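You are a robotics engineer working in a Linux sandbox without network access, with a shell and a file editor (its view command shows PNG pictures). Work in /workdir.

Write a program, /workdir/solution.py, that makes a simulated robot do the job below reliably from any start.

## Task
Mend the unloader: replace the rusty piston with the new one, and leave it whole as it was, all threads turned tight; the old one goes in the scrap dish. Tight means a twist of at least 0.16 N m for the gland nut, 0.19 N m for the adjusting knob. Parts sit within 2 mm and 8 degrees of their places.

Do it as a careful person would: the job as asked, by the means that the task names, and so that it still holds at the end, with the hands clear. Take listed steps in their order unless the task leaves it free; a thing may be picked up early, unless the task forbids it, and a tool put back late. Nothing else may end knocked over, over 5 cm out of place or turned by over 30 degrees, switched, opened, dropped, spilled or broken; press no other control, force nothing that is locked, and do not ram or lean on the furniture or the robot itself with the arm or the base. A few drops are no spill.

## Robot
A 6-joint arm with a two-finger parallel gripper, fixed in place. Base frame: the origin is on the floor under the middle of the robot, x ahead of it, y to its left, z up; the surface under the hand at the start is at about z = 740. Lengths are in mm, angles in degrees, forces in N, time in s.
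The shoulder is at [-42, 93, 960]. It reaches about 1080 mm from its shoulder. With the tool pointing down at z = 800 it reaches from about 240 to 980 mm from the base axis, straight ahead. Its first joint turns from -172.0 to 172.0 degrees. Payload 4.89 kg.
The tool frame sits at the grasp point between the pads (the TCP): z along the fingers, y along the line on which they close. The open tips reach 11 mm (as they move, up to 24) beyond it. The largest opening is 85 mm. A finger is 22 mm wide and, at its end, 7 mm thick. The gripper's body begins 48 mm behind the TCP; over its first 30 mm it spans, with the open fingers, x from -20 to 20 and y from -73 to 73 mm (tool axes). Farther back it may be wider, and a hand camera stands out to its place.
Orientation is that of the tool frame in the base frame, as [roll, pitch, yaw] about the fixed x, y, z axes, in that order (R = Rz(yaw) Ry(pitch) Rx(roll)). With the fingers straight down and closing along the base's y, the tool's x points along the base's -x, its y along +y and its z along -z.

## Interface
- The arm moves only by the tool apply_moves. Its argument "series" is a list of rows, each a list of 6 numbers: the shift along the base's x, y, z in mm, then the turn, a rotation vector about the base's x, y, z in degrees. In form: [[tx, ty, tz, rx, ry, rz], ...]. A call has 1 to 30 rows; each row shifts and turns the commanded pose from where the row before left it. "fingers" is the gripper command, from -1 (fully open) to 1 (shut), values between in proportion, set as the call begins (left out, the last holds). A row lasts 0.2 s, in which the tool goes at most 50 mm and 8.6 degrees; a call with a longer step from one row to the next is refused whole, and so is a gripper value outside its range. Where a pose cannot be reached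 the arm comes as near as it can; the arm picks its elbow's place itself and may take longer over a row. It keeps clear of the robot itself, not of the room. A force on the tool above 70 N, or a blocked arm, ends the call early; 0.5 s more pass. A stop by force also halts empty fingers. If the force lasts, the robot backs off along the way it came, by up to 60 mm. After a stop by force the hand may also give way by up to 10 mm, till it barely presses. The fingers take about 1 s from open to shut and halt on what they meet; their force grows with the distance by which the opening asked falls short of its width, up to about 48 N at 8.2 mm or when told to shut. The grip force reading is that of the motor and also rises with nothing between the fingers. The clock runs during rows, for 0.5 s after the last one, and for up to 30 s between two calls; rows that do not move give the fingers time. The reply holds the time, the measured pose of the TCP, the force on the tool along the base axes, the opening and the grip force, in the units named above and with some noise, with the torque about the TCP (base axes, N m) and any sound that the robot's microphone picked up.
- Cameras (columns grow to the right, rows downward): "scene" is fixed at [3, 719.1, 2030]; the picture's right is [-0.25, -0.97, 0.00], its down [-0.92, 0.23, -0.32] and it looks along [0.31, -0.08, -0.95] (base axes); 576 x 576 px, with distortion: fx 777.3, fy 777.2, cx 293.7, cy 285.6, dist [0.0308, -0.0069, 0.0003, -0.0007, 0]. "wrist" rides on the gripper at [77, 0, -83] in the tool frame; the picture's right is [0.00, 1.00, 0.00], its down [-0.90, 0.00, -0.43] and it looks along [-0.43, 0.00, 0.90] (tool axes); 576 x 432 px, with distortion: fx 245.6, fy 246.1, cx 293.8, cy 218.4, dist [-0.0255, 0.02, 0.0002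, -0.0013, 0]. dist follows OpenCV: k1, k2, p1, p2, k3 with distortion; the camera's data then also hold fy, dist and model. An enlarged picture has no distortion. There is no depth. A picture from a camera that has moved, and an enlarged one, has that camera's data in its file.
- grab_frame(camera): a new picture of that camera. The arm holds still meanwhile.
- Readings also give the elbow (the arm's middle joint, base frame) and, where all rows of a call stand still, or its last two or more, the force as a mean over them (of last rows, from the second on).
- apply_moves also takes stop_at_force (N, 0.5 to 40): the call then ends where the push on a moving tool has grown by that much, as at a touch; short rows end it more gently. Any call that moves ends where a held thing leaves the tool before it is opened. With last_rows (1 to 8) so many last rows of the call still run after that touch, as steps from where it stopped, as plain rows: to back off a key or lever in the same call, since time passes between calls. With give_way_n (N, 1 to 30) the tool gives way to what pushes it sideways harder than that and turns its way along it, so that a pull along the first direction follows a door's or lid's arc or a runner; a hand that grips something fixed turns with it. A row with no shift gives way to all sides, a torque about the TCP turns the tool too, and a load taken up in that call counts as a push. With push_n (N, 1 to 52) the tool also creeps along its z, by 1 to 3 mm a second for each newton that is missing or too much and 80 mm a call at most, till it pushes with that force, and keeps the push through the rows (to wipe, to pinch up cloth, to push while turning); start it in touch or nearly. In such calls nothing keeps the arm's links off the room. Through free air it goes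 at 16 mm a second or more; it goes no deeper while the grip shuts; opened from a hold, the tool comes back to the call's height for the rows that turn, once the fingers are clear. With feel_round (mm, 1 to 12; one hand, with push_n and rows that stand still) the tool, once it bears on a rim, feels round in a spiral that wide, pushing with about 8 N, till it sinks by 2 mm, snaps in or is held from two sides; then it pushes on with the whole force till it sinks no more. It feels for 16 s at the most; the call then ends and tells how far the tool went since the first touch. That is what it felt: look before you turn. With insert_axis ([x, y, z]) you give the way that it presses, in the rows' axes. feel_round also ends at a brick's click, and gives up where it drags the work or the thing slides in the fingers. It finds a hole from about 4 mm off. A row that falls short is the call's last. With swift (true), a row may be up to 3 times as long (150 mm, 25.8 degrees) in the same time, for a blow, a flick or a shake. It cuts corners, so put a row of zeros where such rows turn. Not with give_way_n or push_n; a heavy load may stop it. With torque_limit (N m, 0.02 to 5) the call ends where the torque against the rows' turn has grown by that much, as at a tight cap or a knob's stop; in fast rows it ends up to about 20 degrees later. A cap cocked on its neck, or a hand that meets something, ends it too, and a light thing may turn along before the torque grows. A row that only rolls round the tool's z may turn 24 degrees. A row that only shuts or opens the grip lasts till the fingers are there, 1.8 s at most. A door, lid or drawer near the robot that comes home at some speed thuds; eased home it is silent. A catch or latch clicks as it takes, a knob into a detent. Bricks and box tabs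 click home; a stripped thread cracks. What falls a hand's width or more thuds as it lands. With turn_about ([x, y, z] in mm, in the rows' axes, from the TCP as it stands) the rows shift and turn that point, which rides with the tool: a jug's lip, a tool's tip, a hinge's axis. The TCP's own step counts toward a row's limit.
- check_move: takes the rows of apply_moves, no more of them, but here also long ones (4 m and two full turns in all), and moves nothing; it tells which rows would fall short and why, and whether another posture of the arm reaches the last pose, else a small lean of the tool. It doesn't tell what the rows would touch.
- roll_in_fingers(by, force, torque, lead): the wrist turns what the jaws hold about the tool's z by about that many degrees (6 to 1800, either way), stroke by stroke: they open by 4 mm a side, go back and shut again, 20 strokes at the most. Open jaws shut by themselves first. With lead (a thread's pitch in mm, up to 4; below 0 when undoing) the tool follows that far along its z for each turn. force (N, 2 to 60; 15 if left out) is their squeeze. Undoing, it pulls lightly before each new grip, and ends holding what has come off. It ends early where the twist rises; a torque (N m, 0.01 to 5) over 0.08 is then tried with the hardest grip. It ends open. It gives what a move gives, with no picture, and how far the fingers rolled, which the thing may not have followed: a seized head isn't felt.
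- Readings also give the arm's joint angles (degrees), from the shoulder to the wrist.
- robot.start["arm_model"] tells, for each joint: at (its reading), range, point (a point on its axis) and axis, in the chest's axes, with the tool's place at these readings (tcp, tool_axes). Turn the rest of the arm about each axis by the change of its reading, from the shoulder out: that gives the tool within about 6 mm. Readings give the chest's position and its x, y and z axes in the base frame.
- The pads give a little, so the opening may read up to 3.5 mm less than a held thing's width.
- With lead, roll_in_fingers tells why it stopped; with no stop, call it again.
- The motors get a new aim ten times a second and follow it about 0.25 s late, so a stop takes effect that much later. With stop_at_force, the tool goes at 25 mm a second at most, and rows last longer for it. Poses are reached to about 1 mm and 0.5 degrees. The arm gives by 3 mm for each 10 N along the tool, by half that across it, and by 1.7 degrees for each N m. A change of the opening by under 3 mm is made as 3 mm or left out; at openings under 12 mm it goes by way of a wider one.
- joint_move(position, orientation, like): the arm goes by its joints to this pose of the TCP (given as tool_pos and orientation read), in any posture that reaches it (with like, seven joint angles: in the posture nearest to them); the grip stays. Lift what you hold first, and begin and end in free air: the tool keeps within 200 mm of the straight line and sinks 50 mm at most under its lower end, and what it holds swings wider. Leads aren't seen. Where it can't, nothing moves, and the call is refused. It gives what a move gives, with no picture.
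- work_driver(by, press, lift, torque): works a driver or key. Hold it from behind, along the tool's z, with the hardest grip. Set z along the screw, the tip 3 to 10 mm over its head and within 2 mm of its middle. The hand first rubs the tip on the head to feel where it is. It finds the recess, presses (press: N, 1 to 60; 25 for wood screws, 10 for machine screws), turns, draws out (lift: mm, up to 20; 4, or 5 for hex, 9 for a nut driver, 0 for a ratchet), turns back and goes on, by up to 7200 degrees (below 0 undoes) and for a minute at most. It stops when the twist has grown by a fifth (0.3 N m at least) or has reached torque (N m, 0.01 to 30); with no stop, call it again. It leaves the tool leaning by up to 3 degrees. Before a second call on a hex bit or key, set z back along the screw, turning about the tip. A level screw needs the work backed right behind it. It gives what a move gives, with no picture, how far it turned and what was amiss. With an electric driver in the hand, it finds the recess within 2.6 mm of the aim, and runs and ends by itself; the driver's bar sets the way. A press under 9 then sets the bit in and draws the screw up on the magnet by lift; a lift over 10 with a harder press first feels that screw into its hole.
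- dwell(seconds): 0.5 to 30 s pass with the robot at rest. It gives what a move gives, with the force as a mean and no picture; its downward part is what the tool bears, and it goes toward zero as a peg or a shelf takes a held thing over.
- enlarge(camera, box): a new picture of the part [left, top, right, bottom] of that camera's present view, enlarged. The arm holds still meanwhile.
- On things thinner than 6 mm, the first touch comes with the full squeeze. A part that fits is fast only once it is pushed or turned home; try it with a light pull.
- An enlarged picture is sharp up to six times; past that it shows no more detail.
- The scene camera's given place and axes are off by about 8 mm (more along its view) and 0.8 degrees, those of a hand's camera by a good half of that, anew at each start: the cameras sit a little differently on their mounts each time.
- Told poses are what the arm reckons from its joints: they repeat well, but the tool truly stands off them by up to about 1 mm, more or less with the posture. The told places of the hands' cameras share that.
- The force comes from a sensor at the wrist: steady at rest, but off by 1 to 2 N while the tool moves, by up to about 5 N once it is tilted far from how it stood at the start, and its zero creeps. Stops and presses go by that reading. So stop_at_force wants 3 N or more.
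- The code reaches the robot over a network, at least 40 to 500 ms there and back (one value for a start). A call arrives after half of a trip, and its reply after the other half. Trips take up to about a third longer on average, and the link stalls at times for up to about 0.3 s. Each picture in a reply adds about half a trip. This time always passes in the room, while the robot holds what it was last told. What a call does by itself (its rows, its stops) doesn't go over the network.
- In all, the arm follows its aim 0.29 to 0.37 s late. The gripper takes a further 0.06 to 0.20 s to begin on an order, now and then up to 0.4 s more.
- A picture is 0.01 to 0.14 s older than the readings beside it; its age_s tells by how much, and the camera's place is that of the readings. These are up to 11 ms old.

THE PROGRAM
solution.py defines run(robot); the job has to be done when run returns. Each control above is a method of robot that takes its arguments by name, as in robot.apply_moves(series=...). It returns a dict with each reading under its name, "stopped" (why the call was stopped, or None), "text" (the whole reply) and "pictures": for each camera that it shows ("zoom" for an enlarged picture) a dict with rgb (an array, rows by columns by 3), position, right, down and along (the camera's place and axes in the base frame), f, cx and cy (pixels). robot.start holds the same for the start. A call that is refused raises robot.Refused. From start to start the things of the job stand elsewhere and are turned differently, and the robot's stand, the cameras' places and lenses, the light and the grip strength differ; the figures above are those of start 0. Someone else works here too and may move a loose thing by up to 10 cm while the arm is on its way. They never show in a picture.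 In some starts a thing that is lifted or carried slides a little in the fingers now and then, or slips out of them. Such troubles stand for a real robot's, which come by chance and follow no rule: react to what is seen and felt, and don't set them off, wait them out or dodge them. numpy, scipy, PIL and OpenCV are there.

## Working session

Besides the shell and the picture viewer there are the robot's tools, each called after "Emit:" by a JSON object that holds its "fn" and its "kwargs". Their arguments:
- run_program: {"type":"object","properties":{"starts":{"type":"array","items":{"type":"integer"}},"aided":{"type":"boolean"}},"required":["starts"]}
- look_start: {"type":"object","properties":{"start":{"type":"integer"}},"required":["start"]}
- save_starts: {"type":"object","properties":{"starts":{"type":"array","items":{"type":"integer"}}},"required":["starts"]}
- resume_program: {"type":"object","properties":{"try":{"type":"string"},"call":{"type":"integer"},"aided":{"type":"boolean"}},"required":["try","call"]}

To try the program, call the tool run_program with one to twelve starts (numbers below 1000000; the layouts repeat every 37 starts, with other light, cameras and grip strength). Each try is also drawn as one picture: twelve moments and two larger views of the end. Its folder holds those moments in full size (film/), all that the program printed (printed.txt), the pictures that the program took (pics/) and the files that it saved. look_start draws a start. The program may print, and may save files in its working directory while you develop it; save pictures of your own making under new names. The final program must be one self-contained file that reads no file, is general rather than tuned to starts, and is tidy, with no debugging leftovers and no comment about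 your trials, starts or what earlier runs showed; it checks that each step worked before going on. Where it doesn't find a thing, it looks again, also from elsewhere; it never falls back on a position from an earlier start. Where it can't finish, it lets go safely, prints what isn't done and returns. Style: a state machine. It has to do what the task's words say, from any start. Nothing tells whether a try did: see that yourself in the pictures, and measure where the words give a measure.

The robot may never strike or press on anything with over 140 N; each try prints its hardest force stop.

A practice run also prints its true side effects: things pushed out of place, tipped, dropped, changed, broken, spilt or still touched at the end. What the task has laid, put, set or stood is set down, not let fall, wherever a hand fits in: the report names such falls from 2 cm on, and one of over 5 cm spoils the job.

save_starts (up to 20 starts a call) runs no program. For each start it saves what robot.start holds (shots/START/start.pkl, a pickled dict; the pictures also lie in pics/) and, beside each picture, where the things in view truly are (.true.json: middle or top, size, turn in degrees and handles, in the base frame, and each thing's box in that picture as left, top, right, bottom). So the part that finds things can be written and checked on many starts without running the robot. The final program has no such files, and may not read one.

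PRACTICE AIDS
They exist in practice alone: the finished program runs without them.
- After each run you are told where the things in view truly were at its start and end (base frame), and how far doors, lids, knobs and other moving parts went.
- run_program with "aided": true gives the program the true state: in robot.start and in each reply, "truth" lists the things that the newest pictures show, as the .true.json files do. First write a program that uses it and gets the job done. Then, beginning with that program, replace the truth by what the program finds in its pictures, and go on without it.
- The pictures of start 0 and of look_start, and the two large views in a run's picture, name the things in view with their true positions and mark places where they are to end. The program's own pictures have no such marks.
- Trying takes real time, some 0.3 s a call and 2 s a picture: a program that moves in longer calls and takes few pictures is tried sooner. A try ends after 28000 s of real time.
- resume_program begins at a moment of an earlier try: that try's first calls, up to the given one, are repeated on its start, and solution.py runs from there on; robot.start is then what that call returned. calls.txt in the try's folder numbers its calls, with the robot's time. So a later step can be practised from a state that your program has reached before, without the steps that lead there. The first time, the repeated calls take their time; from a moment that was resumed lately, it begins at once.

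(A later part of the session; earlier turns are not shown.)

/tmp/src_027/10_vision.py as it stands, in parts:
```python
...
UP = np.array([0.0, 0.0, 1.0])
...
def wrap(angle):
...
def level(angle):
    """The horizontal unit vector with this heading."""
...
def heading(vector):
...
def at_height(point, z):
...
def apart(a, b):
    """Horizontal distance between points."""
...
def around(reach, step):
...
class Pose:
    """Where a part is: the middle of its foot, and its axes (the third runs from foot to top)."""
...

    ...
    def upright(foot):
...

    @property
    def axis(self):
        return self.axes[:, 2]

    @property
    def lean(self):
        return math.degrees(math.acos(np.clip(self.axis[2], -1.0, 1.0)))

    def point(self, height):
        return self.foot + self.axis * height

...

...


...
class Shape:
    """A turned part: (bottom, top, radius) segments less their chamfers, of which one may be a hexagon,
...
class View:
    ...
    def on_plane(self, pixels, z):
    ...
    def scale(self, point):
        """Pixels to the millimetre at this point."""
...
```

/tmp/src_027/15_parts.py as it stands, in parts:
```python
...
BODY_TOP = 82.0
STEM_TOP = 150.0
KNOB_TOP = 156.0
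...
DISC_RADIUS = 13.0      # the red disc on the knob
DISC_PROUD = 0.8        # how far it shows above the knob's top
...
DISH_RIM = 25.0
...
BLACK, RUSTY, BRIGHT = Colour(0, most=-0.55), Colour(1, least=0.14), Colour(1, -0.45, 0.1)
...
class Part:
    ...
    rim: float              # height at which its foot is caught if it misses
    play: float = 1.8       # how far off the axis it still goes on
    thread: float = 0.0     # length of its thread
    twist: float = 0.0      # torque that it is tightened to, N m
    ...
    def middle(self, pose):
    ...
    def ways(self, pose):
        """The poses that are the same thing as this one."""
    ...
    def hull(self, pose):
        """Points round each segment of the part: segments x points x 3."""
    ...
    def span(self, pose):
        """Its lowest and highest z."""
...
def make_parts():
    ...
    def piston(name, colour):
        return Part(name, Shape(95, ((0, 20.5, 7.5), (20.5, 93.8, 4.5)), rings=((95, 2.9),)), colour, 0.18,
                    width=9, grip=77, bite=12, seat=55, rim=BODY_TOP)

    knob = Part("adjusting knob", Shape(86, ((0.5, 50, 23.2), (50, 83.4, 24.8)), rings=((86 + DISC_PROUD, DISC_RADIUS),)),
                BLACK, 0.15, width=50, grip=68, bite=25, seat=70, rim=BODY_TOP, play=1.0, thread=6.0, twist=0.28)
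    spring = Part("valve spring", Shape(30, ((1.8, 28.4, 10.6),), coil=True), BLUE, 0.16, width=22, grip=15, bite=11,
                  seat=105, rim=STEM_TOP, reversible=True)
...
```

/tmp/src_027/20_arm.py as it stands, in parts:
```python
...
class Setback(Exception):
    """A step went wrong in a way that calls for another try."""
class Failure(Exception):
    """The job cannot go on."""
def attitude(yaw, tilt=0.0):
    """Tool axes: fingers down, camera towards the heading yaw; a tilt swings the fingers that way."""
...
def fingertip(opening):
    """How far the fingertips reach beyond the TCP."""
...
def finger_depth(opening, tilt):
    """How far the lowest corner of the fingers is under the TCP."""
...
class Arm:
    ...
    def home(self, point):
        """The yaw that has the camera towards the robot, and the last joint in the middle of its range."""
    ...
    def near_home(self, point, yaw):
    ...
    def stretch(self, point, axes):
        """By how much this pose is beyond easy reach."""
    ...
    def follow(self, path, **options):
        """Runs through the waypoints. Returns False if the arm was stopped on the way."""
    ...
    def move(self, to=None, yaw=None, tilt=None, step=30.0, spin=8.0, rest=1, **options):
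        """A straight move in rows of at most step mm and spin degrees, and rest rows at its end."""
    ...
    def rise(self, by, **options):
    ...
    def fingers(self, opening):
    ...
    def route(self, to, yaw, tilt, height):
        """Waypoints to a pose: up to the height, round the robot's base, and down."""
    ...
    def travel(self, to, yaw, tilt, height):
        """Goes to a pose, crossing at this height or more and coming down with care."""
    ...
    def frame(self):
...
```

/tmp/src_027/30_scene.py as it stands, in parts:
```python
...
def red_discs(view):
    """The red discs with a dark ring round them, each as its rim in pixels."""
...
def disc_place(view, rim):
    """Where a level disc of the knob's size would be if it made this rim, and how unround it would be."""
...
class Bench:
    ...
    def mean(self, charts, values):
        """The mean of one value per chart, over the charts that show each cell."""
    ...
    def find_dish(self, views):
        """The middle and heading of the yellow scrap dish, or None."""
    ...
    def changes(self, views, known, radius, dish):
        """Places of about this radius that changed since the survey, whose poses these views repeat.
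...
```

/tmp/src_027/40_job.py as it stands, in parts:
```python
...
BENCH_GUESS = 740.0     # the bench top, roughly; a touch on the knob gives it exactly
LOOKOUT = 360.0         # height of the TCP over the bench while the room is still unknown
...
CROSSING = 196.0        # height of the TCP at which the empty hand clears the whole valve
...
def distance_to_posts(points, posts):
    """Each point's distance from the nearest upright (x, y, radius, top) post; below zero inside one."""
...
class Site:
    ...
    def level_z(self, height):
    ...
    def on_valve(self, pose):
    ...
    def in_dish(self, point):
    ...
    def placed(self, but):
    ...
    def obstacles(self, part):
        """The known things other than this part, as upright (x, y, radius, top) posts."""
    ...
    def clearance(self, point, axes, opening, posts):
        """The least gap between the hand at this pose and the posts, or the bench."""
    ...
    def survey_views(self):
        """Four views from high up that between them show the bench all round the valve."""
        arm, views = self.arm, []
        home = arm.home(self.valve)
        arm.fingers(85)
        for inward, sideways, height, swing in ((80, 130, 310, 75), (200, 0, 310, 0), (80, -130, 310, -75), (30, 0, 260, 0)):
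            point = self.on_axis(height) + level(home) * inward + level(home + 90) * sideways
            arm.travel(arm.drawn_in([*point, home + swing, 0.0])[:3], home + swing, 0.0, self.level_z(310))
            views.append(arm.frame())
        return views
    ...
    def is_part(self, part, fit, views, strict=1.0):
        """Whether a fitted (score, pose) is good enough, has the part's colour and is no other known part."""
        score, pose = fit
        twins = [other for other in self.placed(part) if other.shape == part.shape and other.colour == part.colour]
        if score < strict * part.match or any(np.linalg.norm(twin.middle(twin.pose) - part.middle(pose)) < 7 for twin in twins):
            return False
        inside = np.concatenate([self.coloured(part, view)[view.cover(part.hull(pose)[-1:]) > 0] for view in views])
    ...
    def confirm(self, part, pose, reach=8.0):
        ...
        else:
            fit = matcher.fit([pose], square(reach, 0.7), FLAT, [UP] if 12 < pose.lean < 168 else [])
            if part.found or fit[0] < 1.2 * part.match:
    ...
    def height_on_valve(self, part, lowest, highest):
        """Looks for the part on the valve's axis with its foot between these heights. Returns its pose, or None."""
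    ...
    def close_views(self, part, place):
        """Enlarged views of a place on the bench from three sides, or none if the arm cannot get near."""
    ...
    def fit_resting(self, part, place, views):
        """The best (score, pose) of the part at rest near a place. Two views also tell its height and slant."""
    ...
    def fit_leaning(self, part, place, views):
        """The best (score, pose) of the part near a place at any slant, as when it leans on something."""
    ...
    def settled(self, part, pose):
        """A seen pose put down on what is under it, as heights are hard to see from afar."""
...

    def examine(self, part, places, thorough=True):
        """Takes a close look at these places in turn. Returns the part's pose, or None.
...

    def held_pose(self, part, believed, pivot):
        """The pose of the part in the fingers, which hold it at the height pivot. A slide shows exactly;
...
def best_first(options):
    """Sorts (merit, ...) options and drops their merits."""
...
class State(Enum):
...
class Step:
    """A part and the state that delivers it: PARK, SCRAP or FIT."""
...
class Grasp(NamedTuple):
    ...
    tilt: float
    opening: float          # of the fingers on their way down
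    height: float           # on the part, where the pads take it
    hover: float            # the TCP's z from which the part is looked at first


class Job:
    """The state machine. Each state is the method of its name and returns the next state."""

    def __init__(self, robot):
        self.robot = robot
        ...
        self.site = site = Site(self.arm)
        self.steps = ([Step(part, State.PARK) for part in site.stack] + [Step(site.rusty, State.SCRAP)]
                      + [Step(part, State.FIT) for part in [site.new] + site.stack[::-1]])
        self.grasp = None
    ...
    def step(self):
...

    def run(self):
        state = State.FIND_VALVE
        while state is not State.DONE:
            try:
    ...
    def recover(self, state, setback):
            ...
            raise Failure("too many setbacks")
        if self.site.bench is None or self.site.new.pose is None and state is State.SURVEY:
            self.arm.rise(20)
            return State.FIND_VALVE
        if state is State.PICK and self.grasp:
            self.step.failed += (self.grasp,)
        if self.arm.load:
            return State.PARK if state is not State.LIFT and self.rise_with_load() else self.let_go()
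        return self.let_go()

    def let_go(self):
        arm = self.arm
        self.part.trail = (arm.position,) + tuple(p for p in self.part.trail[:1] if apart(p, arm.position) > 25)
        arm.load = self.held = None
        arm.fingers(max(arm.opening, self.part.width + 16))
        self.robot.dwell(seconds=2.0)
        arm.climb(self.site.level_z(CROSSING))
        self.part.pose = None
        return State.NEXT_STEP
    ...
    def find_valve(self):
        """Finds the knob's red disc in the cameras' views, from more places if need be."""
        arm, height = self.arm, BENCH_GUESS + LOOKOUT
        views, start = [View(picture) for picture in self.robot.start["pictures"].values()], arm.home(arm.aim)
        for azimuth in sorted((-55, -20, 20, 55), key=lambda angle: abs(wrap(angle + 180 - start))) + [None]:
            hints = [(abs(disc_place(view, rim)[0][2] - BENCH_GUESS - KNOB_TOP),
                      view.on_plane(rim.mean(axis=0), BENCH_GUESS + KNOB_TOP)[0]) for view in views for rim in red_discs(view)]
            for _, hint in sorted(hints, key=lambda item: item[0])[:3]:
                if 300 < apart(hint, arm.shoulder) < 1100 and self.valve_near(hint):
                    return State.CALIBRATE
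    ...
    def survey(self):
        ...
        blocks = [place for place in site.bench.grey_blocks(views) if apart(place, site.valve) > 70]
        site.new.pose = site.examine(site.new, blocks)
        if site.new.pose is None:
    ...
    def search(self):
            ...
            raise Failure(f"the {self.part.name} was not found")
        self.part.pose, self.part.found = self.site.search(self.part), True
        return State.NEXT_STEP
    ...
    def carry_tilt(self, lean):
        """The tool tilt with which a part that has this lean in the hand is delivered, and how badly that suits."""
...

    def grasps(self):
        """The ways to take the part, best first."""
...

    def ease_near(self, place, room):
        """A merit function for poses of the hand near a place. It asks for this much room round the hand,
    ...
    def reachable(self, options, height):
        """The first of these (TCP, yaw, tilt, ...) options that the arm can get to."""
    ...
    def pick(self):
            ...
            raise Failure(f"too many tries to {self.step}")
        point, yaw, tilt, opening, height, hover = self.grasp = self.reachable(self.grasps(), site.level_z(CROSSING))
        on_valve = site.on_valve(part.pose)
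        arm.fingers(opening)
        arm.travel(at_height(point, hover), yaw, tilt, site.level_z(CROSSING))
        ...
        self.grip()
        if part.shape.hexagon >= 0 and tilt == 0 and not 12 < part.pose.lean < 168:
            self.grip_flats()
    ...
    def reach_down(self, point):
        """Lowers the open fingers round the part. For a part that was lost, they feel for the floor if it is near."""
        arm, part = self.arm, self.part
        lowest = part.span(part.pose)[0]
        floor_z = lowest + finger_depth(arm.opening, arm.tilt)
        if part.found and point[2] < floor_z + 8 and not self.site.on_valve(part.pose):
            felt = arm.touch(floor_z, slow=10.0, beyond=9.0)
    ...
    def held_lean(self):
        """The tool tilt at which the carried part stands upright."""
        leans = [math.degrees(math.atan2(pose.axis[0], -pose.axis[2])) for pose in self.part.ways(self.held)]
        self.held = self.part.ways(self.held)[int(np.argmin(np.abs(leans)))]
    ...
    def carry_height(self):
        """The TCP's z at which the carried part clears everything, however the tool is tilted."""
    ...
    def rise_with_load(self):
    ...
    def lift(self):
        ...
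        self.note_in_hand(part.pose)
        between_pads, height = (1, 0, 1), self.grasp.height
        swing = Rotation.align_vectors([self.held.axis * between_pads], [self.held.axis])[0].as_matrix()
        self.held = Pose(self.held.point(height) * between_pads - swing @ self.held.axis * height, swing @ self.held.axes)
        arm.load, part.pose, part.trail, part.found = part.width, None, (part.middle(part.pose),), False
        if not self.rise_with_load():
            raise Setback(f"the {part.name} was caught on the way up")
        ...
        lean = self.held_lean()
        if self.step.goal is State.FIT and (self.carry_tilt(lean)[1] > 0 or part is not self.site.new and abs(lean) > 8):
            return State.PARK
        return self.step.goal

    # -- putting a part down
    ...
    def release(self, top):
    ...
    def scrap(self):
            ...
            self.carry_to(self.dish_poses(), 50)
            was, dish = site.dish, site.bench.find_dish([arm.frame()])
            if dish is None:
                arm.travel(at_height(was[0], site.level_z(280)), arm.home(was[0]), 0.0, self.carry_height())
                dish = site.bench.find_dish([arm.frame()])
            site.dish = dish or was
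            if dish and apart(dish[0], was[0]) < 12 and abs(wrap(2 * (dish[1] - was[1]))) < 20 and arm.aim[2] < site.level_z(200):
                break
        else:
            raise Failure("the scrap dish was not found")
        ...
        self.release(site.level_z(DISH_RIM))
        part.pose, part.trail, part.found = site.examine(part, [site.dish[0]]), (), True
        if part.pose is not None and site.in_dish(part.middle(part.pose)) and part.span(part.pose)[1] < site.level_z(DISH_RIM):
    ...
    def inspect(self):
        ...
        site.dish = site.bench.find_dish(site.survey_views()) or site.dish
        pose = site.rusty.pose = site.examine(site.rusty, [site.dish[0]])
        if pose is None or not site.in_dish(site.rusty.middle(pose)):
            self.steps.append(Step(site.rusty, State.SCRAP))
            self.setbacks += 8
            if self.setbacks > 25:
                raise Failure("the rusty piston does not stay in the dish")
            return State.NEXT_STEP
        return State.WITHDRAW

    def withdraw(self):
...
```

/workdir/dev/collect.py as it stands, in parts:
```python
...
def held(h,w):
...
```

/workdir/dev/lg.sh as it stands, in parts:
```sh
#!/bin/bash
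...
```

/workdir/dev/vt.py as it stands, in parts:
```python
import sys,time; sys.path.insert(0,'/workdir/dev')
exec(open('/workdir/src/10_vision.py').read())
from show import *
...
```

```bash
cd /workdir; cat > /tmp/e1.py <<'E'
exec(open('dev/ed.py').read())
sub('src/15_parts.py',[
("    play: float = 1.8       # how far off the axis it still goes on\n",
 "    plain: float = 0.0      # edge score from which no other thing can be taken for it\n    play: float = 1.8       # how far off the axis it still goes on\n"),
("""colour, 0.18,
                    width=9, grip=77, bite=12, seat=55, rim=BODY_TOP)""","""colour, 0.2,
                    width=9, grip=77, bite=12, seat=55, rim=BODY_TOP, plain=0.31)"""),
("""    knob = Part("adjusting knob", Shape(86, ((0.5, 50, 23.2), (50, 83.4, 24.8)), rings=((86 + DISC_PROUD, DISC_RADIUS),)),
                BLACK, 0.15, width=50, grip=68, bite=25, seat=70, rim=BODY_TOP, play=1.0, thread=6.0, twist=0.28)
""","""    barrel = Shape(86, ((0.5, 50, 23.2), (50, 83.4, 24.8)), rings=((86 + DISC_PROUD, DISC_RADIUS),))
    knob = Part("adjusting knob", barrel, BLACK, 0.15, width=50, grip=68, bite=25,
                seat=70, rim=BODY_TOP, plain=0.2, play=1.0, thread=6.0, twist=0.28)
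"""),
])
s=open('src/40_job.py').read()
a=s.index("    def examine(self"); b=s.index("    def held_pose(self")
s=s[:a]+'''    def sightings(self, part, places, thorough=True):
        """Takes a close look at these places in turn and yields the (score, pose) of what looks like the part.
        A long part that seems to stand or lie flat may be propped up instead, which is checked."""
        looks = []
        for place in places:
            views = self.close_views(part, place)
            if not views:
                continue
            looks.append((place, views))
            score, pose = self.fit_resting(part, place, views)
            if self.is_part(part, (score, pose), views):
                if part.shape.size > 30:
                    other = self.fit_leaning(part, part.middle(pose), views)
                    score, pose = other if other[0] > score + 0.02 else (score, pose)
                yield score, self.settled(part, pose)
        for place, views in looks[:3] + looks[3:][-2:] if thorough else []:
            score, pose = self.fit_leaning(part, place, views)
            if self.is_part(part, (score, pose), views, strict=1.3):
                yield score, self.settled(part, pose)

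    def search(self, part):
        """Sightings of a lost part: along its trail, on the valve, and then wherever the bench has changed."""
        yield from self.sightings(part, [place for place in part.trail if apart(place, self.valve) > 25], False)
        pose = self.height_on_valve(part, part.seat - 3, min(part.rim, part.seat + 25) + 2)
        if pose is not None:
            yield part.plain, pose
        views = self.survey_views()
        self.dish = self.bench.find_dish(views) or self.dish
        known = self.at_survey + [hull for other in self.placed(part) for hull in other.hull(other.pose)]
        places = self.bench.changes(views, known, part.shape.size / 2 + 2, self.dish[0])
        yield from self.sightings(part, places + [self.holder] * (self.holder is not None) + [self.valve])

    def locate(self, part, places=None):
        """The part's pose at one of these places, or anywhere: from the first plain sighting, else from the best."""
        best, pose = 0.0, None
        for score, seen in self.search(part) if places is None else self.sightings(part, places):
            if score > best:
                best, pose = score, seen
            if score >= part.plain:
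                break
        return pose

'''+s[b:]
open('src/40_job.py','w').write(s)
sub('src/40_job.py',[
("            yield part.plain, pose\n","            yield 1.0, pose\n"),
("site.new.pose = site.examine(site.new, blocks)","site.new.pose = site.locate(site.new, blocks)"),
("self.site.search(self.part), True","self.site.locate(self.part), True"),
("site.examine(part, [site.dish[0]]), (), True","site.locate(part, [site.dish[0]]), (), True"),
("""        home = arm.home(self.valve)
        arm.fingers(85)
        for inward, sideways, height, swing in ((80, 130, 310, 75), (200, 0, 310, 0), (80, -130, 310, -75), (30, 0, 260, 0)):
""","""        home = arm.home(self.valve)
        if not arm.load:
            arm.fingers(85)
        for inward, sideways, height, swing in ((80, 130, 310, 75), (200, 0, 310, 0), (80, -130, 310, -75),
                                                (30, 0, 260, 0)):
"""),
# grasp by the ends
("""    opening: float          # of the fingers on their way down
""","""    width: float            # of the part between the pads
    opening: float          # of the fingers on their way down
"""),
("""        self.steps = ([Step(part, State.PARK) for part in site.stack] + [Step(site.rusty, State.SCRAP)]
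""","""        self.scrapping = Step(site.rusty, State.SCRAP)
        self.steps = ([Step(part, State.PARK) for part in site.stack] + [self.scrapping]
"""),
("""        if self.site.bench is None or self.site.new.pose is None and state is State.SURVEY:
            self.arm.rise(20)
            return State.FIND_VALVE
        if state is State.PICK and self.grasp:
            self.step.failed += (self.grasp,)
        if self.arm.load:
            return State.PARK if state is not State.LIFT and self.rise_with_load() else self.let_go()
        return self.let_go()

    def let_go(self):
""","""        if state in (State.FIND_VALVE, State.CALIBRATE, State.SURVEY, State.INSPECT):
            self.arm.rise(20)
            return state if state is State.INSPECT else State.FIND_VALVE
        if state is State.PICK and self.grasp:
            self.step.failed += (self.grasp,)
        if self.arm.load and state is not State.LIFT and self.rise_with_load():
            return state if state is State.SCRAP else State.PARK
        return self.let_go()

    def let_go(self):
        \"\"\"Opens the fingers, waits for the part to come to rest and counts it as lost.\"\"\"
"""),
("""            was, dish = site.dish, site.bench.find_dish([arm.frame()])
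            if dish is None:
                arm.travel(at_height(was[0], site.level_z(280)), arm.home(was[0]), 0.0, self.carry_height())
                dish = site.bench.find_dish([arm.frame()])
            site.dish = dish or was
            if dish and apart(dish[0], was[0]) < 12 and abs(wrap(2 * (dish[1] - was[1]))) < 20 and arm.aim[2] < site.level_z(200):
                break
""","""            was, seen = site.dish, site.bench.find_dish([arm.frame()])
            site.dish = seen or site.bench.find_dish(site.survey_views()) or was
            if seen and apart(seen[0], was[0]) < 12 and abs(wrap(2 * (seen[1] - was[1]))) < 20:
                break
"""),
("""            self.rise_with_load()
            self.step.picks += 1
            if self.step.picks > 10:
                raise Failure("the piston does not go into the dish")
            return State.SCRAP
        self.release(site.level_z(DISH_RIM))
        part.pose, part.trail, part.found = site.locate(part, [site.dish[0]]), (), True
        if part.pose is not None and site.in_dish(part.middle(part.pose)) and part.span(part.pose)[1] < site.level_z(DISH_RIM):
            self.steps.pop(0)
        return State.NEXT_STEP
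""","""            raise Setback("the rusty piston did not come down in the dish")
        self.release(site.level_z(DISH_RIM))
        if self.is_scrapped():
            self.steps.pop(0)
        return State.NEXT_STEP

    def is_scrapped(self):
        \"\"\"Looks whether the rusty piston lies in the dish, under its rim.\"\"\"
        site, part = self.site, self.site.rusty
        part.pose, part.trail, part.found = site.locate(part, [site.dish[0]]), (), True
        return (part.pose is not None and site.in_dish(part.middle(part.pose))
                and part.span(part.pose)[1] < site.level_z(DISH_RIM))
"""),
("""        pose = site.rusty.pose = site.examine(site.rusty, [site.dish[0]])
        if pose is None or not site.in_dish(site.rusty.middle(pose)):
            self.steps.append(Step(site.rusty, State.SCRAP))
            self.setbacks += 8
            if self.setbacks > 25:
                raise Failure("the rusty piston does not stay in the dish")
            return State.NEXT_STEP
        return State.WITHDRAW
""","""        if self.is_scrapped():
            return State.WITHDRAW
        self.steps.append(self.scrapping)
        return State.NEXT_STEP
"""),
])
s=open('src/40_job.py').read()
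a=s.index("    def grasps(self):"); b=s.index("    def ease_near(")
s=s[:a]+'''    def holds(self, pose):
        """The (yaw, tilt, height on the part, width) by which the fingers can take the part at this pose.
        A short part on its side can also be taken by its ends, in case it has rolled up against something."""
        arm, site, part = self.arm, self.site, self.part
        tilts = (0, -20, 20, -35, 35, 45, 55) + (-45,) * int(part.span(pose)[0] > site.level_z(40))
        if site.on_valve(pose) and self.step.goal is not State.SCRAP:
            tilts = (0,)
        if not pose.lying:
            return itertools.product(arm.home(pose.foot) + around(135, 15), tilts, [part.grip], [part.width])
        yaws = [arm.near_home(pose.foot, heading(pose.axis) + angle) for angle in (0, 180, 90, 270)]
        heights = part.grip - np.arange(0, 46 if part is site.rusty else 1, 15)
        holds = [*itertools.product(yaws[:2], tilts, heights, [part.width])]
        if part.shape.height < 40 and abs(pose.lean - 90) < 12:
            holds += itertools.product(yaws[2:], (0, -20, 20), [part.shape.height / 2], [part.shape.height])
        return holds

    def grasps(self):
        """The ways to take the part, best first. They are judged by the room for the hand, the camera's view of
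        the part, how the part can be put down afterwards and what has failed before."""
        arm, site, part = self.arm, self.site, self.part
        ease, posts, options = self.ease_near(part.pose.foot, 4), site.obstacles(part), []
        lowest, top = part.span(part.pose)
        top = max(top, site.level_z(STEM_TOP)) if site.on_valve(part.pose) else top
        bite = min(part.bite + 5, part.width / 2 + 1) if part.pose.lying else part.bite
        for pose in part.ways(part.pose):
            for (yaw, tilt, height, width), gap in itertools.product(self.holds(pose), (16, 9)):
                endways = width != part.width
                axes, opening = attitude(yaw, tilt), max(width, 0 if endways else 2 * part.shape.radius) + gap
                point = pose.point(height) - axes[:, 2] * (fingertip(width) - bite)
                point[2] = max(point[2], lowest + 1.8 + finger_depth(width, tilt))
                hover = top + 16 + finger_depth(opening, tilt)
                eye = at_height(point, hover) + axes @ arm.camera[0]
                sight = distance_to_posts(np.linspace(at_height(part.middle(pose), top), eye, 12)[3:], posts).min()
                lean = wrap(tilt + math.degrees(math.atan2(pose.axis @ level(yaw), pose.axis[2])))
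                carry, misfit = (0.0, 17.0) if endways else self.carry_tilt(lean)
                alike = [(attitude(tried.yaw, tried.tilt), tried.height == height) for tried in self.step.failed]
                merit = (ease(point, yaw, tilt, opening) + 0.6 * np.clip(sight, -10, 14) - 2 * misfit
                         - 0.1 * (abs(tilt) + abs(carry)) - 4 * (gap < 16) - 0.03 * abs(part.grip - height)
                         - sum(20 * (np.trace(axes.T @ other) > 2.75) + 16 * (same and abs(axes[:, 1] @ other[:, 1]) > 0.9)
                               for other, same in alike))
                options.append((merit, point, yaw, tilt, width, opening, height, hover))
        return [Grasp(*option) for option in best_first(options)]

'''+s[b:]
open('src/40_job.py','w').write(s)
sub('src/40_job.py',[
("""        point, yaw, tilt, opening, height, hover = self.grasp = self.reachable(self.grasps(), site.level_z(CROSSING))
""","""        self.grasp = self.reachable(self.grasps(), site.level_z(CROSSING))
        point, yaw, tilt, _, opening, height, hover = self.grasp
"""),
("tilt == 0 and not 12 < part.pose.lean < 168:","tilt == 0 and not part.pose.lying:"),
("[UP] if 12 < pose.lean < 168 else [])","[UP] * pose.lying)"),
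("""        arm, part = self.arm, self.part
        arm.fingers(max(0.0, part.width - 10))
        widest = max(part.width, 2 * part.shape.radius)
        if not part.width - 3.5 < arm.opening < widest + 3 or""","""        arm, part, width = self.arm, self.part, self.grasp.width
        arm.fingers(max(0.0, width - 10))
        widest = max(width, 2 * part.shape.radius)
        if not width - 3.5 < arm.opening < widest + 3 or"""),
("""        \"\"\"The tool tilt at which the carried part stands upright.\"\"\"
""","""        \"\"\"The tool tilt at which the carried part stands upright; zero if it is held by its ends.\"\"\"
        if self.endways:
            return 0.0
"""),
("""    def run(self):
        state = State.FIND_VALVE
""","""    @property
    def endways(self):
        return self.grasp.width != self.part.width

    def run(self):
        state = State.FIND_VALVE
"""),
("""        between_pads, height = (1, 0, 1), self.grasp.height
        swing = Rotation.align_vectors([self.held.axis * between_pads], [self.held.axis])[0].as_matrix()
        self.held = Pose(self.held.point(height) * between_pads - swing @ self.held.axis * height, swing @ self.held.axes)
        arm.load, part.pose, part.trail, part.found = part.width, None, (part.middle(part.pose),), False
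""","""        axis, height = self.held.axis, self.grasp.height
        squared = Rotation.align_vectors([axis * ((0, 1, 0) if self.endways else (1, 0, 1))], [axis])[0].as_matrix()
        self.held = Pose(self.held.point(height) * (1, 0, 1) - squared @ axis * height, squared @ self.held.axes)
        arm.load, part.pose, part.trail, part.found = self.grasp.width, None, (part.middle(part.pose),), False
"""),
("""        if self.step.goal is State.FIT and (self.carry_tilt(lean)[1] > 0 or part is not self.site.new and abs(lean) > 8):
            return State.PARK
        return self.step.goal
""","""        askew = self.carry_tilt(lean)[1] > 0 if part is self.site.new else self.endways or abs(lean) > 8
        return State.PARK if askew and self.step.goal is State.FIT else self.step.goal
"""),
("""        \"\"\"Stands the part on a bare place; one that is upside down is first laid on its side.\"\"\"""",
 """        \"\"\"Stands the part on a bare place; one that is upside down or held by its ends is first laid on its side.\"\"\""""),
])
sub('src/10_vision.py',[
("""    def point(self, height):
        return self.foot""","""    @property
    def lying(self):
        return 12 < self.lean < 168

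    def point(self, height):
        return self.foot"""),
])
E
python3 /tmp/e1.py && bash dev/build.sh final && awk 'length>120{print FILENAME": "FNR": "length}' src/*.py
```

```text
1677 solution.py
src/20_arm.py: 185: 124
src/30_scene.py: 76: 130
src/40_job.py: 113: 128
src/40_job.py: 122: 127
src/40_job.py: 404: 127
src/40_job.py: 541: 123
src/40_job.py: 556: 121
src/40_job.py: 807: 121
src/40_job.py: 901: 122
```

```bash
cd /workdir; awk 'length>120{print FILENAME": "FNR": "$0}' src/*.py
```

```text
src/20_arm.py: 185:         there = self.follow(self.route(above, yaw, tilt, height)) and (not low or self.move(to, step=5.0, stop_at_force=10))
src/30_scene.py: 76:         patches = cv2.connectedComponents(cv2.morphologyEx(cv2.medianBlur(bare, 5), cv2.MORPH_OPEN, np.ones((7, 7), np.uint8)))[1]
src/40_job.py: 113:         if score < strict * part.match or any(np.linalg.norm(twin.middle(twin.pose) - part.middle(pose)) < 7 for twin in twins):
src/40_job.py: 122:             discs = [cv2.getStructuringElement(cv2.MORPH_ELLIPSE, (int(5 * view.scale(pose.foot)) | 1,) * 2) for view in views]
src/40_job.py: 404:                       view.on_plane(rim.mean(axis=0), BENCH_GUESS + KNOB_TOP)[0]) for view in views for rim in red_discs(view)]
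src/40_job.py: 541:                          - sum(20 * (np.trace(axes.T @ other) > 2.75) + 16 * (same and abs(axes[:, 1] @ other[:, 1]) > 0.9)
src/40_job.py: 556:                     + np.clip(site.clearance(point, axes, opening, clutter), -50, room) - 0.15 * arm.stretch(point, axes)
src/40_job.py: 807:         """Lowers the part along the valve's axis. Where it is caught, it feels round and hops round until it goes on."""
src/40_job.py: 901:         point = at_height(arm.aim + level(arm.home(arm.aim)) * max(0.0, apart(arm.aim, arm.shoulder) - 600), height + 120)
```

```bash
cd /workdir; cat > /tmp/e2.py <<'E'
exec(open('dev/ed.py').read())
sub('src/20_arm.py',[
("""        there = self.follow(self.route(above, yaw, tilt, height)) and (not low or self.move(to, step=5.0, stop_at_force=10))
""","""        there = self.follow(self.route(above, yaw, tilt, height))
        if there and low:
            there = self.move(to, step=5.0, stop_at_force=10)
"""),
])
sub('src/30_scene.py',[
("""        patches = cv2.connectedComponents(cv2.morphologyEx(cv2.medianBlur(bare, 5), cv2.MORPH_OPEN, np.ones((7, 7), np.uint8)))[1]
""","""        bare = cv2.morphologyEx(cv2.medianBlur(bare, 5), cv2.MORPH_OPEN, np.ones((7, 7), np.uint8))
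        patches = cv2.connectedComponents(bare)[1]
"""),
])
sub('src/40_job.py',[
("""        twins = [other for other in self.placed(part) if other.shape == part.shape and other.colour == part.colour]
        if score < strict * part.match or any(np.linalg.norm(twin.middle(twin.pose) - part.middle(pose)) < 7 for twin in twins):
""","""        twins = [other.middle(other.pose) for other in self.placed(part)
                 if other.shape == part.shape and other.colour == part.colour]
        if score < strict * part.match or any(np.linalg.norm(twin - part.middle(pose)) < 7 for twin in twins):
"""),
("""            discs = [cv2.getStructuringElement(cv2.MORPH_ELLIPSE, (int(5 * view.scale(pose.foot)) | 1,) * 2) for view in views]
""","""            discs = [cv2.getStructuringElement(cv2.MORPH_ELLIPSE, (int(5 * view.scale(pose.foot)) | 1,) * 2)
                     for view in views]
"""),
("""            hints = [(abs(disc_place(view, rim)[0][2] - BENCH_GUESS - KNOB_TOP),
                      view.on_plane(rim.mean(axis=0), BENCH_GUESS + KNOB_TOP)[0]) for view in views for rim in red_discs(view)]
            for _, hint in sorted(hints, key=lambda item: item[0])[:3]:
""","""            hints = [(-abs(disc_place(view, rim)[0][2] - top), view.on_plane(rim.mean(axis=0), top)[0])
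                     for view in views for rim in red_discs(view)]
            for hint, in best_first(hints)[:3]:
"""),
("""        arm, height = self.arm, BENCH_GUESS + LOOKOUT
        views, start""","""        arm, height, top = self.arm, BENCH_GUESS + LOOKOUT, BENCH_GUESS + KNOB_TOP
        views, start"""),
("""                alike = [(attitude(tried.yaw, tried.tilt), tried.height == height) for tried in self.step.failed]
""",""),
("""                         - sum(20 * (np.trace(axes.T @ other) > 2.75) + 16 * (same and abs(axes[:, 1] @ other[:, 1]) > 0.9)
                               for other, same in alike))
""","""                         - sum(tried.likeness(axes, height) for tried in self.step.failed))
"""),
("""    hover: float            # the TCP's z from which the part is looked at first
""","""    hover: float            # the TCP's z from which the part is looked at first

    def likeness(self, axes, height):
        \"\"\"How much another grasp is like this one: by the hand's attitude and by where the pads go.\"\"\"
        between = axes.T @ attitude(self.yaw, self.tilt)
        return 20 * (np.trace(between) > 2.75) + 16 * (height == self.height and abs(between[1, 1]) > 0.9)
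"""),
("""                    + np.clip(site.clearance(point, axes, opening, clutter), -50, room) - 0.15 * arm.stretch(point, axes)
                    - 400 * max""","""                    + np.clip(site.clearance(point, axes, opening, clutter), -50, room)
                    - 0.15 * arm.stretch(point, axes) - 400 * max"""),
("Lowers the part along the valve's axis. Where it is caught, it feels round and hops round until it goes on.",
 "Lowers the part along the valve's axis. If it is caught, it feels and hops round until it goes on."),
("""        point = at_height(arm.aim + level(arm.home(arm.aim)) * max(0.0, apart(arm.aim, arm.shoulder) - 600), height + 120)
""","""        inward = level(arm.home(arm.aim)) * max(0.0, apart(arm.aim, arm.shoulder) - 600)
        point = at_height(arm.aim + inward, height + 120)
"""),
])
E
python3 /tmp/e2.py && bash dev/build.sh dev dev/drop.py && awk 'length>120{print FILENAME": "FNR": "length}' src/*.py
```

```text
1772 solution.py
```

Emit:
{"fn": "run_program", "kwargs": {"starts": [6,18], "aided": true}}

```text
start 6: the program ran to its end; ended at 1673 s after 666 calls; force stops 0; side effects: none; picture: runs/028_start6/film.png
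truly, at the start (base frame, mm): new piston middle [495.0, -545.0, 790.0], turned 180.0 degrees; adjusting knob middle [630.0, -505.0, 853.0], turned 180.0 degrees; scrap top [495.0, -397.0, 744.0], turned -180.0 degrees; swivel castor middle [286.0, -439.0, 790.0], turned 180.0 degrees; quick coupler middle [197.0, -439.0, 775.0], turned 180.0 degrees; height spacer middle [243.0, -439.0, 764.0], turned 180.0 degrees; quick coupler middle [151.0, -439.0, 775.0], turned 180.0 degrees; yellow nozzle middle [243.0, -391.0, 757.0], turned 180.0 degrees; green nozzle middle [289.0, -391.0, 757.0], turned 180.0 degrees; jet strainer middle [197.0, -391.0, 756.0], turned 180.0 degrees; jet strainer middle [151.0, -391.0, 756.0], turned 180.0 degrees; spray bar middle [95.0, -572.0, 777.0], turned 180.0 degrees; broom leaflet middle [95.0, -754.0, 873.0], turned 180.0 degrees; scrap dish middle [495.0, -397.0, 752.0], turned -180.0 degrees
truly, at the end (base frame, mm): adjusting knob middle [630.0, -505.0, 853.0], turned -54.0 degrees; rusty piston middle [492.0, -394.0, 750.0], turned -84.0 degrees; scrap top [495.0, -397.0, 744.0], turned -180.0 degrees; scrap dish middle [495.0, -397.0, 752.0], turned -180.0 degrees; swivel castor middle [286.0, -439.0, 790.0], turned 180.0 degrees; green nozzle middle [289.0, -391.0, 757.0], turned 180.0 degrees; height spacer middle [243.0, -439.0, 764.0], turned 180.0 degrees; yellow nozzle middle [243.0, -391.0, 757.0], turned 180.0 degrees; quick coupler middle [197.0, -439.0, 775.0], turned 180.0 degrees; quick coupler middle [151.0, -439.0, 775.0], turned 180.0 degrees
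truly, parts that move: service kit box right front ear turns from 90 (shut) to 0 (open) degrees: -0 at the start, -0 to -0 on the way, -0 at the end; service kit box right side turns from 90 (shut) to 0 (open) degrees: 0 at the start, 0 to 0 on the way, 0 at the end; service kit box wall top turns from 90 (shut) to 0 (open) degrees: -0 at the start, -0 to -0 on the way, -0 at the end; service kit box front wall turns from 90 (shut) to 0 (open) degrees: -0 at the start, -0 to -0 on the way, -0 at the end; service kit box inner wall turns from 90 (shut) to 0 (open) degrees: 0 at the start, 0 to 0 on the way, 0 at the end; service kit box right lid wing turns from 90 (shut) to 0 (open) degrees: 0 at the start, 0 to 0 on the way, 0 at the end
The unloader is mended.

start 18: the program ran to its end; ended at 2646 s after 982 calls; force stops 0; side effects: none; picture: runs/028_start18/film.png
truly, at the start (base frame, mm): new piston middle [495.0, 545.0, 790.0], turned -90.0 degrees; adjusting knob middle [455.0, 680.0, 853.0], turned -90.0 degrees; scrap top [319.0, 550.0, 744.0], turned -107.0 degrees
truly, at the end (base frame, mm): adjusting knob middle [455.0, 680.0, 853.0], turned 48.0 degrees; rusty piston middle [318.0, 549.0, 750.0], turned -15.0 degrees; scrap top [319.0, 550.0, 744.0], turned -107.0 degrees; scrap dish middle [319.0, 550.0, 752.0], turned -107.0 degrees; swivel castor middle [389.0, 336.0, 790.0], turned -90.0 degrees; green nozzle middle [341.0, 339.0, 757.0], turned -90.0 degrees; yellow nozzle middle [341.0, 293.0, 757.0], turned -90.0 degrees; height spacer middle [389.0, 293.0, 764.0], turned -90.0 degrees; quick coupler middle [389.0, 247.0, 775.0], turned -90.0 degrees; jet strainer middle [341.0, 247.0, 756.0], turned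 -90.0 degrees; quick coupler middle [389.0, 201.0, 775.0], turned -90.0 degrees
truly, parts that move: service kit box right front ear turns from 90 (shut) to 0 (open) degrees: -0 at the start, -0 to -0 on the way, -0 at the end; service kit box right side turns from 90 (shut) to 0 (open) degrees: 0 at the start, 0 to 0 on the way, 0 at the end
The unloader is mended.
```

```bash
cd /workdir; python3 dev/sum.py 028; W=170 bash dev/lg.sh 028_start6 "DROP fit the gland nut" 75
```

```text
# 028_start18
   DROP park the top washer LIFT [ 0.2 0.2 190.8]
   PRINT Setback in LIFT: it slipped out of the fingers.
   DROP park the gland nut LIFT [ -0.1 0.3 192.1]
   PRINT Setback in LIFT: it slipped out of the fingers.
   DROP scrap the rusty piston LIFT [ -4.2 -7.2 200.6]
   PRINT Setback in LIFT: it slipped out of the fingers.
   DROP fit the new piston GOAL [ 10.5 -27.4 193.9]
   PRINT Setback in FIT: it slipped out of the fingers.
   PRINT Setback in PICK: the new piston is not where it was.
   PRINT Setback in PICK: the new piston is not where it was.
   PRINT Setback in PICK: the new piston is not where it was.
   PRINT Setback in PICK: the new piston is not where it was.
   SOUND LIFT fit the gland nut | 0.0 heard: thud
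   DROP fit the gland nut LIFT [ 98.2 -67.9 127.9]
   PRINT Setback in LIFT: it slipped out of the fingers.
   SOUND LIFT fit the valve spring | 0.0 heard: thud
   DROP fit the valve spring LIFT [ 75.9 -247.7 120.3]
   PRINT Setback in LIFT: it slipped out of the fingers.
   HELD 827 valve spring moved [0. 0. 4.] mid=[481.5 432.1 791.1] lean=0 err=[-0.5 0.1 3.1] tilt=179
   fit calls 5 12 7 T0.26 11 11 11 8 T0.30
# 028_start6
   DROP park the adjusting knob LIFT [ 0.2 -0.3 223.3]
   PRINT Setback in LIFT: it slipped out of the fingers.
   DROP park the top washer LIFT [ 0. -0.1 190.6]
   PRINT Setback in LIFT: it slipped out of the fingers.
   DROP park the lower washer LIFT [ -0.1 0.5 191.9]
   PRINT Setback in LIFT: it slipped out of the fingers.
   DROP fit the new piston LIFT [-135.3 -39.5 179.3]
   PRINT Setback in LIFT: it slipped out of the fingers.
   SOUND FIT fit the gland nut | 0.1 heard: thud
   DROP fit the gland nut GOAL [-60.8 -64.7 202.8]
   PRINT Setback in FIT: it slipped out of the fingers.
   DROP fit the lower washer LIFT [ -68.5 -104.6 112.9]
   PRINT Setback in LIFT: it slipped out of the fingers.
   SOUND LIFT fit the top washer | 0.2 heard: thud
   DROP fit the top washer LIFT [135.2 171.6 166.6]
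   PRINT Setback in LIFT: it slipped out of the fingers.
   fit calls 12 4 7 T0.28 11 11 11 7 T0.33
DROP fit the gland nut GOAL [-60.8 -64.7 202.8]
PRINT Setback in FIT: it slipped out of the fingers.
== SEARCH fit the gland nut n=369 t=903.5
REST [ 569. -570.2 943. ] 9.2s
SEE 377 gland nut True 0.47 mid=[ 569. -570.8 750. ] lean=0 err=[0. 0.2 1. ] tilt=0
== PICK fit the gland nut n=377 t=922.8
PLAN [ 569. -570.8 770.7] yaw-home=90 tilt=0.0 (27, 47.0, 12, np.float64(796.7875))
REST [ 569. -570.8 749.7] 1.1s
SEE 382 gland nut True 0.49 mid=[ 568.8 -571.3 749.7] lean=0 err=[-0.2 -0.3 0.7] tilt=0
== LIFT fit the gland nut n=388 t=961.4
HELD 391 gland nut moved [0. 0. 0.] mid=[ 568.7 -571.2 920.7] lean=0 err=[-0.3 -1.2 0.7] tilt=0
== FIT fit the gland nut n=391 t=970.8
PLAN [ 630. -505.7 852. ] yaw-home=0 tilt=-0.2 ()
HELD 394 gland nut moved [0. 0. 0.] mid=[ 630.2 -504.9 922.3] lean=0 err=[-0.8 0.1 0.3] tilt=0
== TIGHTEN fit the gland nut n=400 t=993.0
SEE 440 gland nut True 0.30 mid=[ 629.7 -505.5 827.2] lean=0 err=[-0.3 -0.5 0.2] tilt=0
== PICK fit the lower washer n=440 t=1093.5
PLAN [ 561.5 -609.7 765.6] yaw-home=0 tilt=0.0 (26, 42, 4.5, np.float64(787.2666666666668))
SEE 446 lower washer True 0.45 mid=[ 561.2 -609.5 744.7] lean=0 err=[-0.8 -0.5 0.7] tilt=0
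== LIFT fit the lower washer n=449 t=1115.5
DROP fit the lower washer LIFT [ -68.5 -104.6 112.9]
PRINT Setback in LIFT: it slipped out of the fingers.
== SEARCH fit the lower washer n=455 t=1131.0
REST [ 561.3 -610.1 853.1] 1.1s
SEE 463 lower washer True 0.40 mid=[ 558.7 -612. 744.9] lean=0 err=[-0.3 -0. 0.9] tilt=0
== PICK fit the lower washer n=463 t=1147.3
PLAN [ 558.7 -612. 765.6] yaw-home=0 tilt=0.0 (26, 42, 4.5, np.float64(787.2666666666668))
REST [ 558.7 -612. 744.7] 0.2s
SEE 469 lower washer True 0.45 mid=[ 558.4 -612.4 744.7] lean=0 err=[-0.6 -0.4 0.7] tilt=0
== LIFT fit the lower washer n=474 t=1174.5
HELD 477 lower washer moved [0. 0. 0.] mid=[ 558.5 -612.3 917.1] lean=0 err=[-0.5 -0.3 1.1] tilt=0
== FIT fit the lower washer n=477 t=1184.0
PLAN [ 629.7 -505.4 861.1] yaw-home=0 tilt=0.1 ()
HELD 480 lower washer moved [0. 0. 0.] mid=[ 629.8 -505.5 917.7] lean=0 err=[-0.2 -0.5 -0.3] tilt=0
SEE 492 lower washer True 0.27 mid=[ 629.5 -506. 840.7] lean=0 err=[-0.5 0. -0.3] tilt=0
== PICK fit the valve spring n=492 t=1214.3
PLAN [ 742. -393.5 767.8] yaw-home=0 tilt=0.0 (22, 38, 15, np.float64(808.6500000000001))
SEE 497 valve spring True 0.43 mid=[ 741.6 -393.2 755.2] lean=0 err=[-0.4 -0.2 0.2] tilt=0
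== LIFT fit the valve spring n=500 t=1234.1
HELD 503 valve spring moved [0. 0. 0.] mid=[ 741.8 -393.1 926.3] lean=0 err=[-0.2 -0.1 0.3] tilt=0
== FIT fit the valve spring n=503 t=1243.5
PLAN [ 629.7 -505.4 873. ] yaw-home=0 tilt=0.1 ()
HELD 506 valve spring moved [0. 0. 0.] mid=[ 629.8 -506.3 927.8] lean=0 err=[-0.2 -0.3 0.8] tilt=0
SEE 518 valve spring True 0.37 mid=[ 630.3 -505.9 860.3] lean=0 err=[0.3 0.1 0.3] tilt=0
== PICK fit the top washer n=518 t=1273.2
PLAN [ 765.4 -333.4 765.6] yaw-home=0 tilt=0.0 (26, 42, 4.5, np.float64(787.2666666666668))
SEE 524 top washer True 0.43 mid=[ 765.4 -334. 744.7] lean=0 err=[-0.6 -1. 0.7] tilt=0
== LIFT fit the top washer n=527 t=1294.3
DROP fit the top washer LIFT [135.2 171.6 166.6]
PRINT Setback in LIFT: it slipped out of the fingers.
== SEARCH fit the top washer n=533 t=1311.6
REST [ 765. -333.9 906.8] 1.2s
SEE 541 top washer True 0.47 mid=[ 764.6 -334.1 745. ] lean=0 err=[-0.4 -0.1 1. ] tilt=0
== PICK fit the top washer n=541 t=1328.0
PLAN [ 764.6 -334.1 765.6] yaw-home=0 tilt=0.0 (26, 42, 4.5, np.float64(787.2666666666668))
REST [ 764.6 -334.1 744.7] 0.3s
SEE 547 top washer True 0.43 mid=[ 764.4 -334.3 744.7] lean=0 err=[-0.6 -0.3 0.7] tilt=0
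== LIFT fit the top washer n=552 t=1356.1
HELD 555 top washer moved [0. 0. 0.] mid=[ 764.4 -334.1 916.5] lean=0 err=[-0.6 -0.1 0.5] tilt=0
== FIT fit the top washer n=555 t=1365.5
PLAN [ 630.1 -505.8 900.2] yaw-home=0 tilt=0.2 ()
HELD 558 top washer moved [0. 0. 0.] mid=[ 629.8 -505.6 917.8] lean=0 err=[-0.2 -0.6 -0.2] tilt=0
SEE 570 top washer True 0.31 mid=[ 630.3 -505.9 879.8] lean=0 err=[ 0.3 -0.9 -0.2] tilt=0
== PICK fit the adjusting knob n=570 t=1394.1
PLAN [ 669.2 -357.8 804.5] yaw-home=0 tilt=0.0 (50, 66, 68, np.float64(859.74))
SEE 575 adjusting knob True 0.37 mid=[ 669.3 -357.9 783.2] lean=0 err=[-0.7 -0.9 0.2] tilt=0
== LIFT fit the adjusting knob n=578 t=1412.9
HELD 581 adjusting knob moved [0. 0. 0.] mid=[ 669.1 -357.5 954.1] lean=0 err=[ 0.1 -0.5 0.1] tilt=0
== FIT fit the adjusting knob n=581 t=1422.4
PLAN [ 630. -505.7 881.1] yaw-home=0 tilt=-0.0 ()
HELD 584 adjusting knob moved [0. 0. 0.] mid=[ 630. -505.5 955.1] lean=0 err=[ 0. -0.5 0.1] tilt=0
== TIGHTEN fit the adjusting knob n=590 t=1441.1
SEE 646 adjusting knob True 0.38 mid=[ 629.7 -505.5 852.7] lean=0 err=[-0.3 -0.5 -0.3] tilt=0
== INSPECT n=646 t=1597.2
DISH ([ 493.8, -397.5, 740.2]), 3) [([495.0, -397.0, 744.0], -180.0)]
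REST [ 493.8 -397.5 740.2] 6.5s
```

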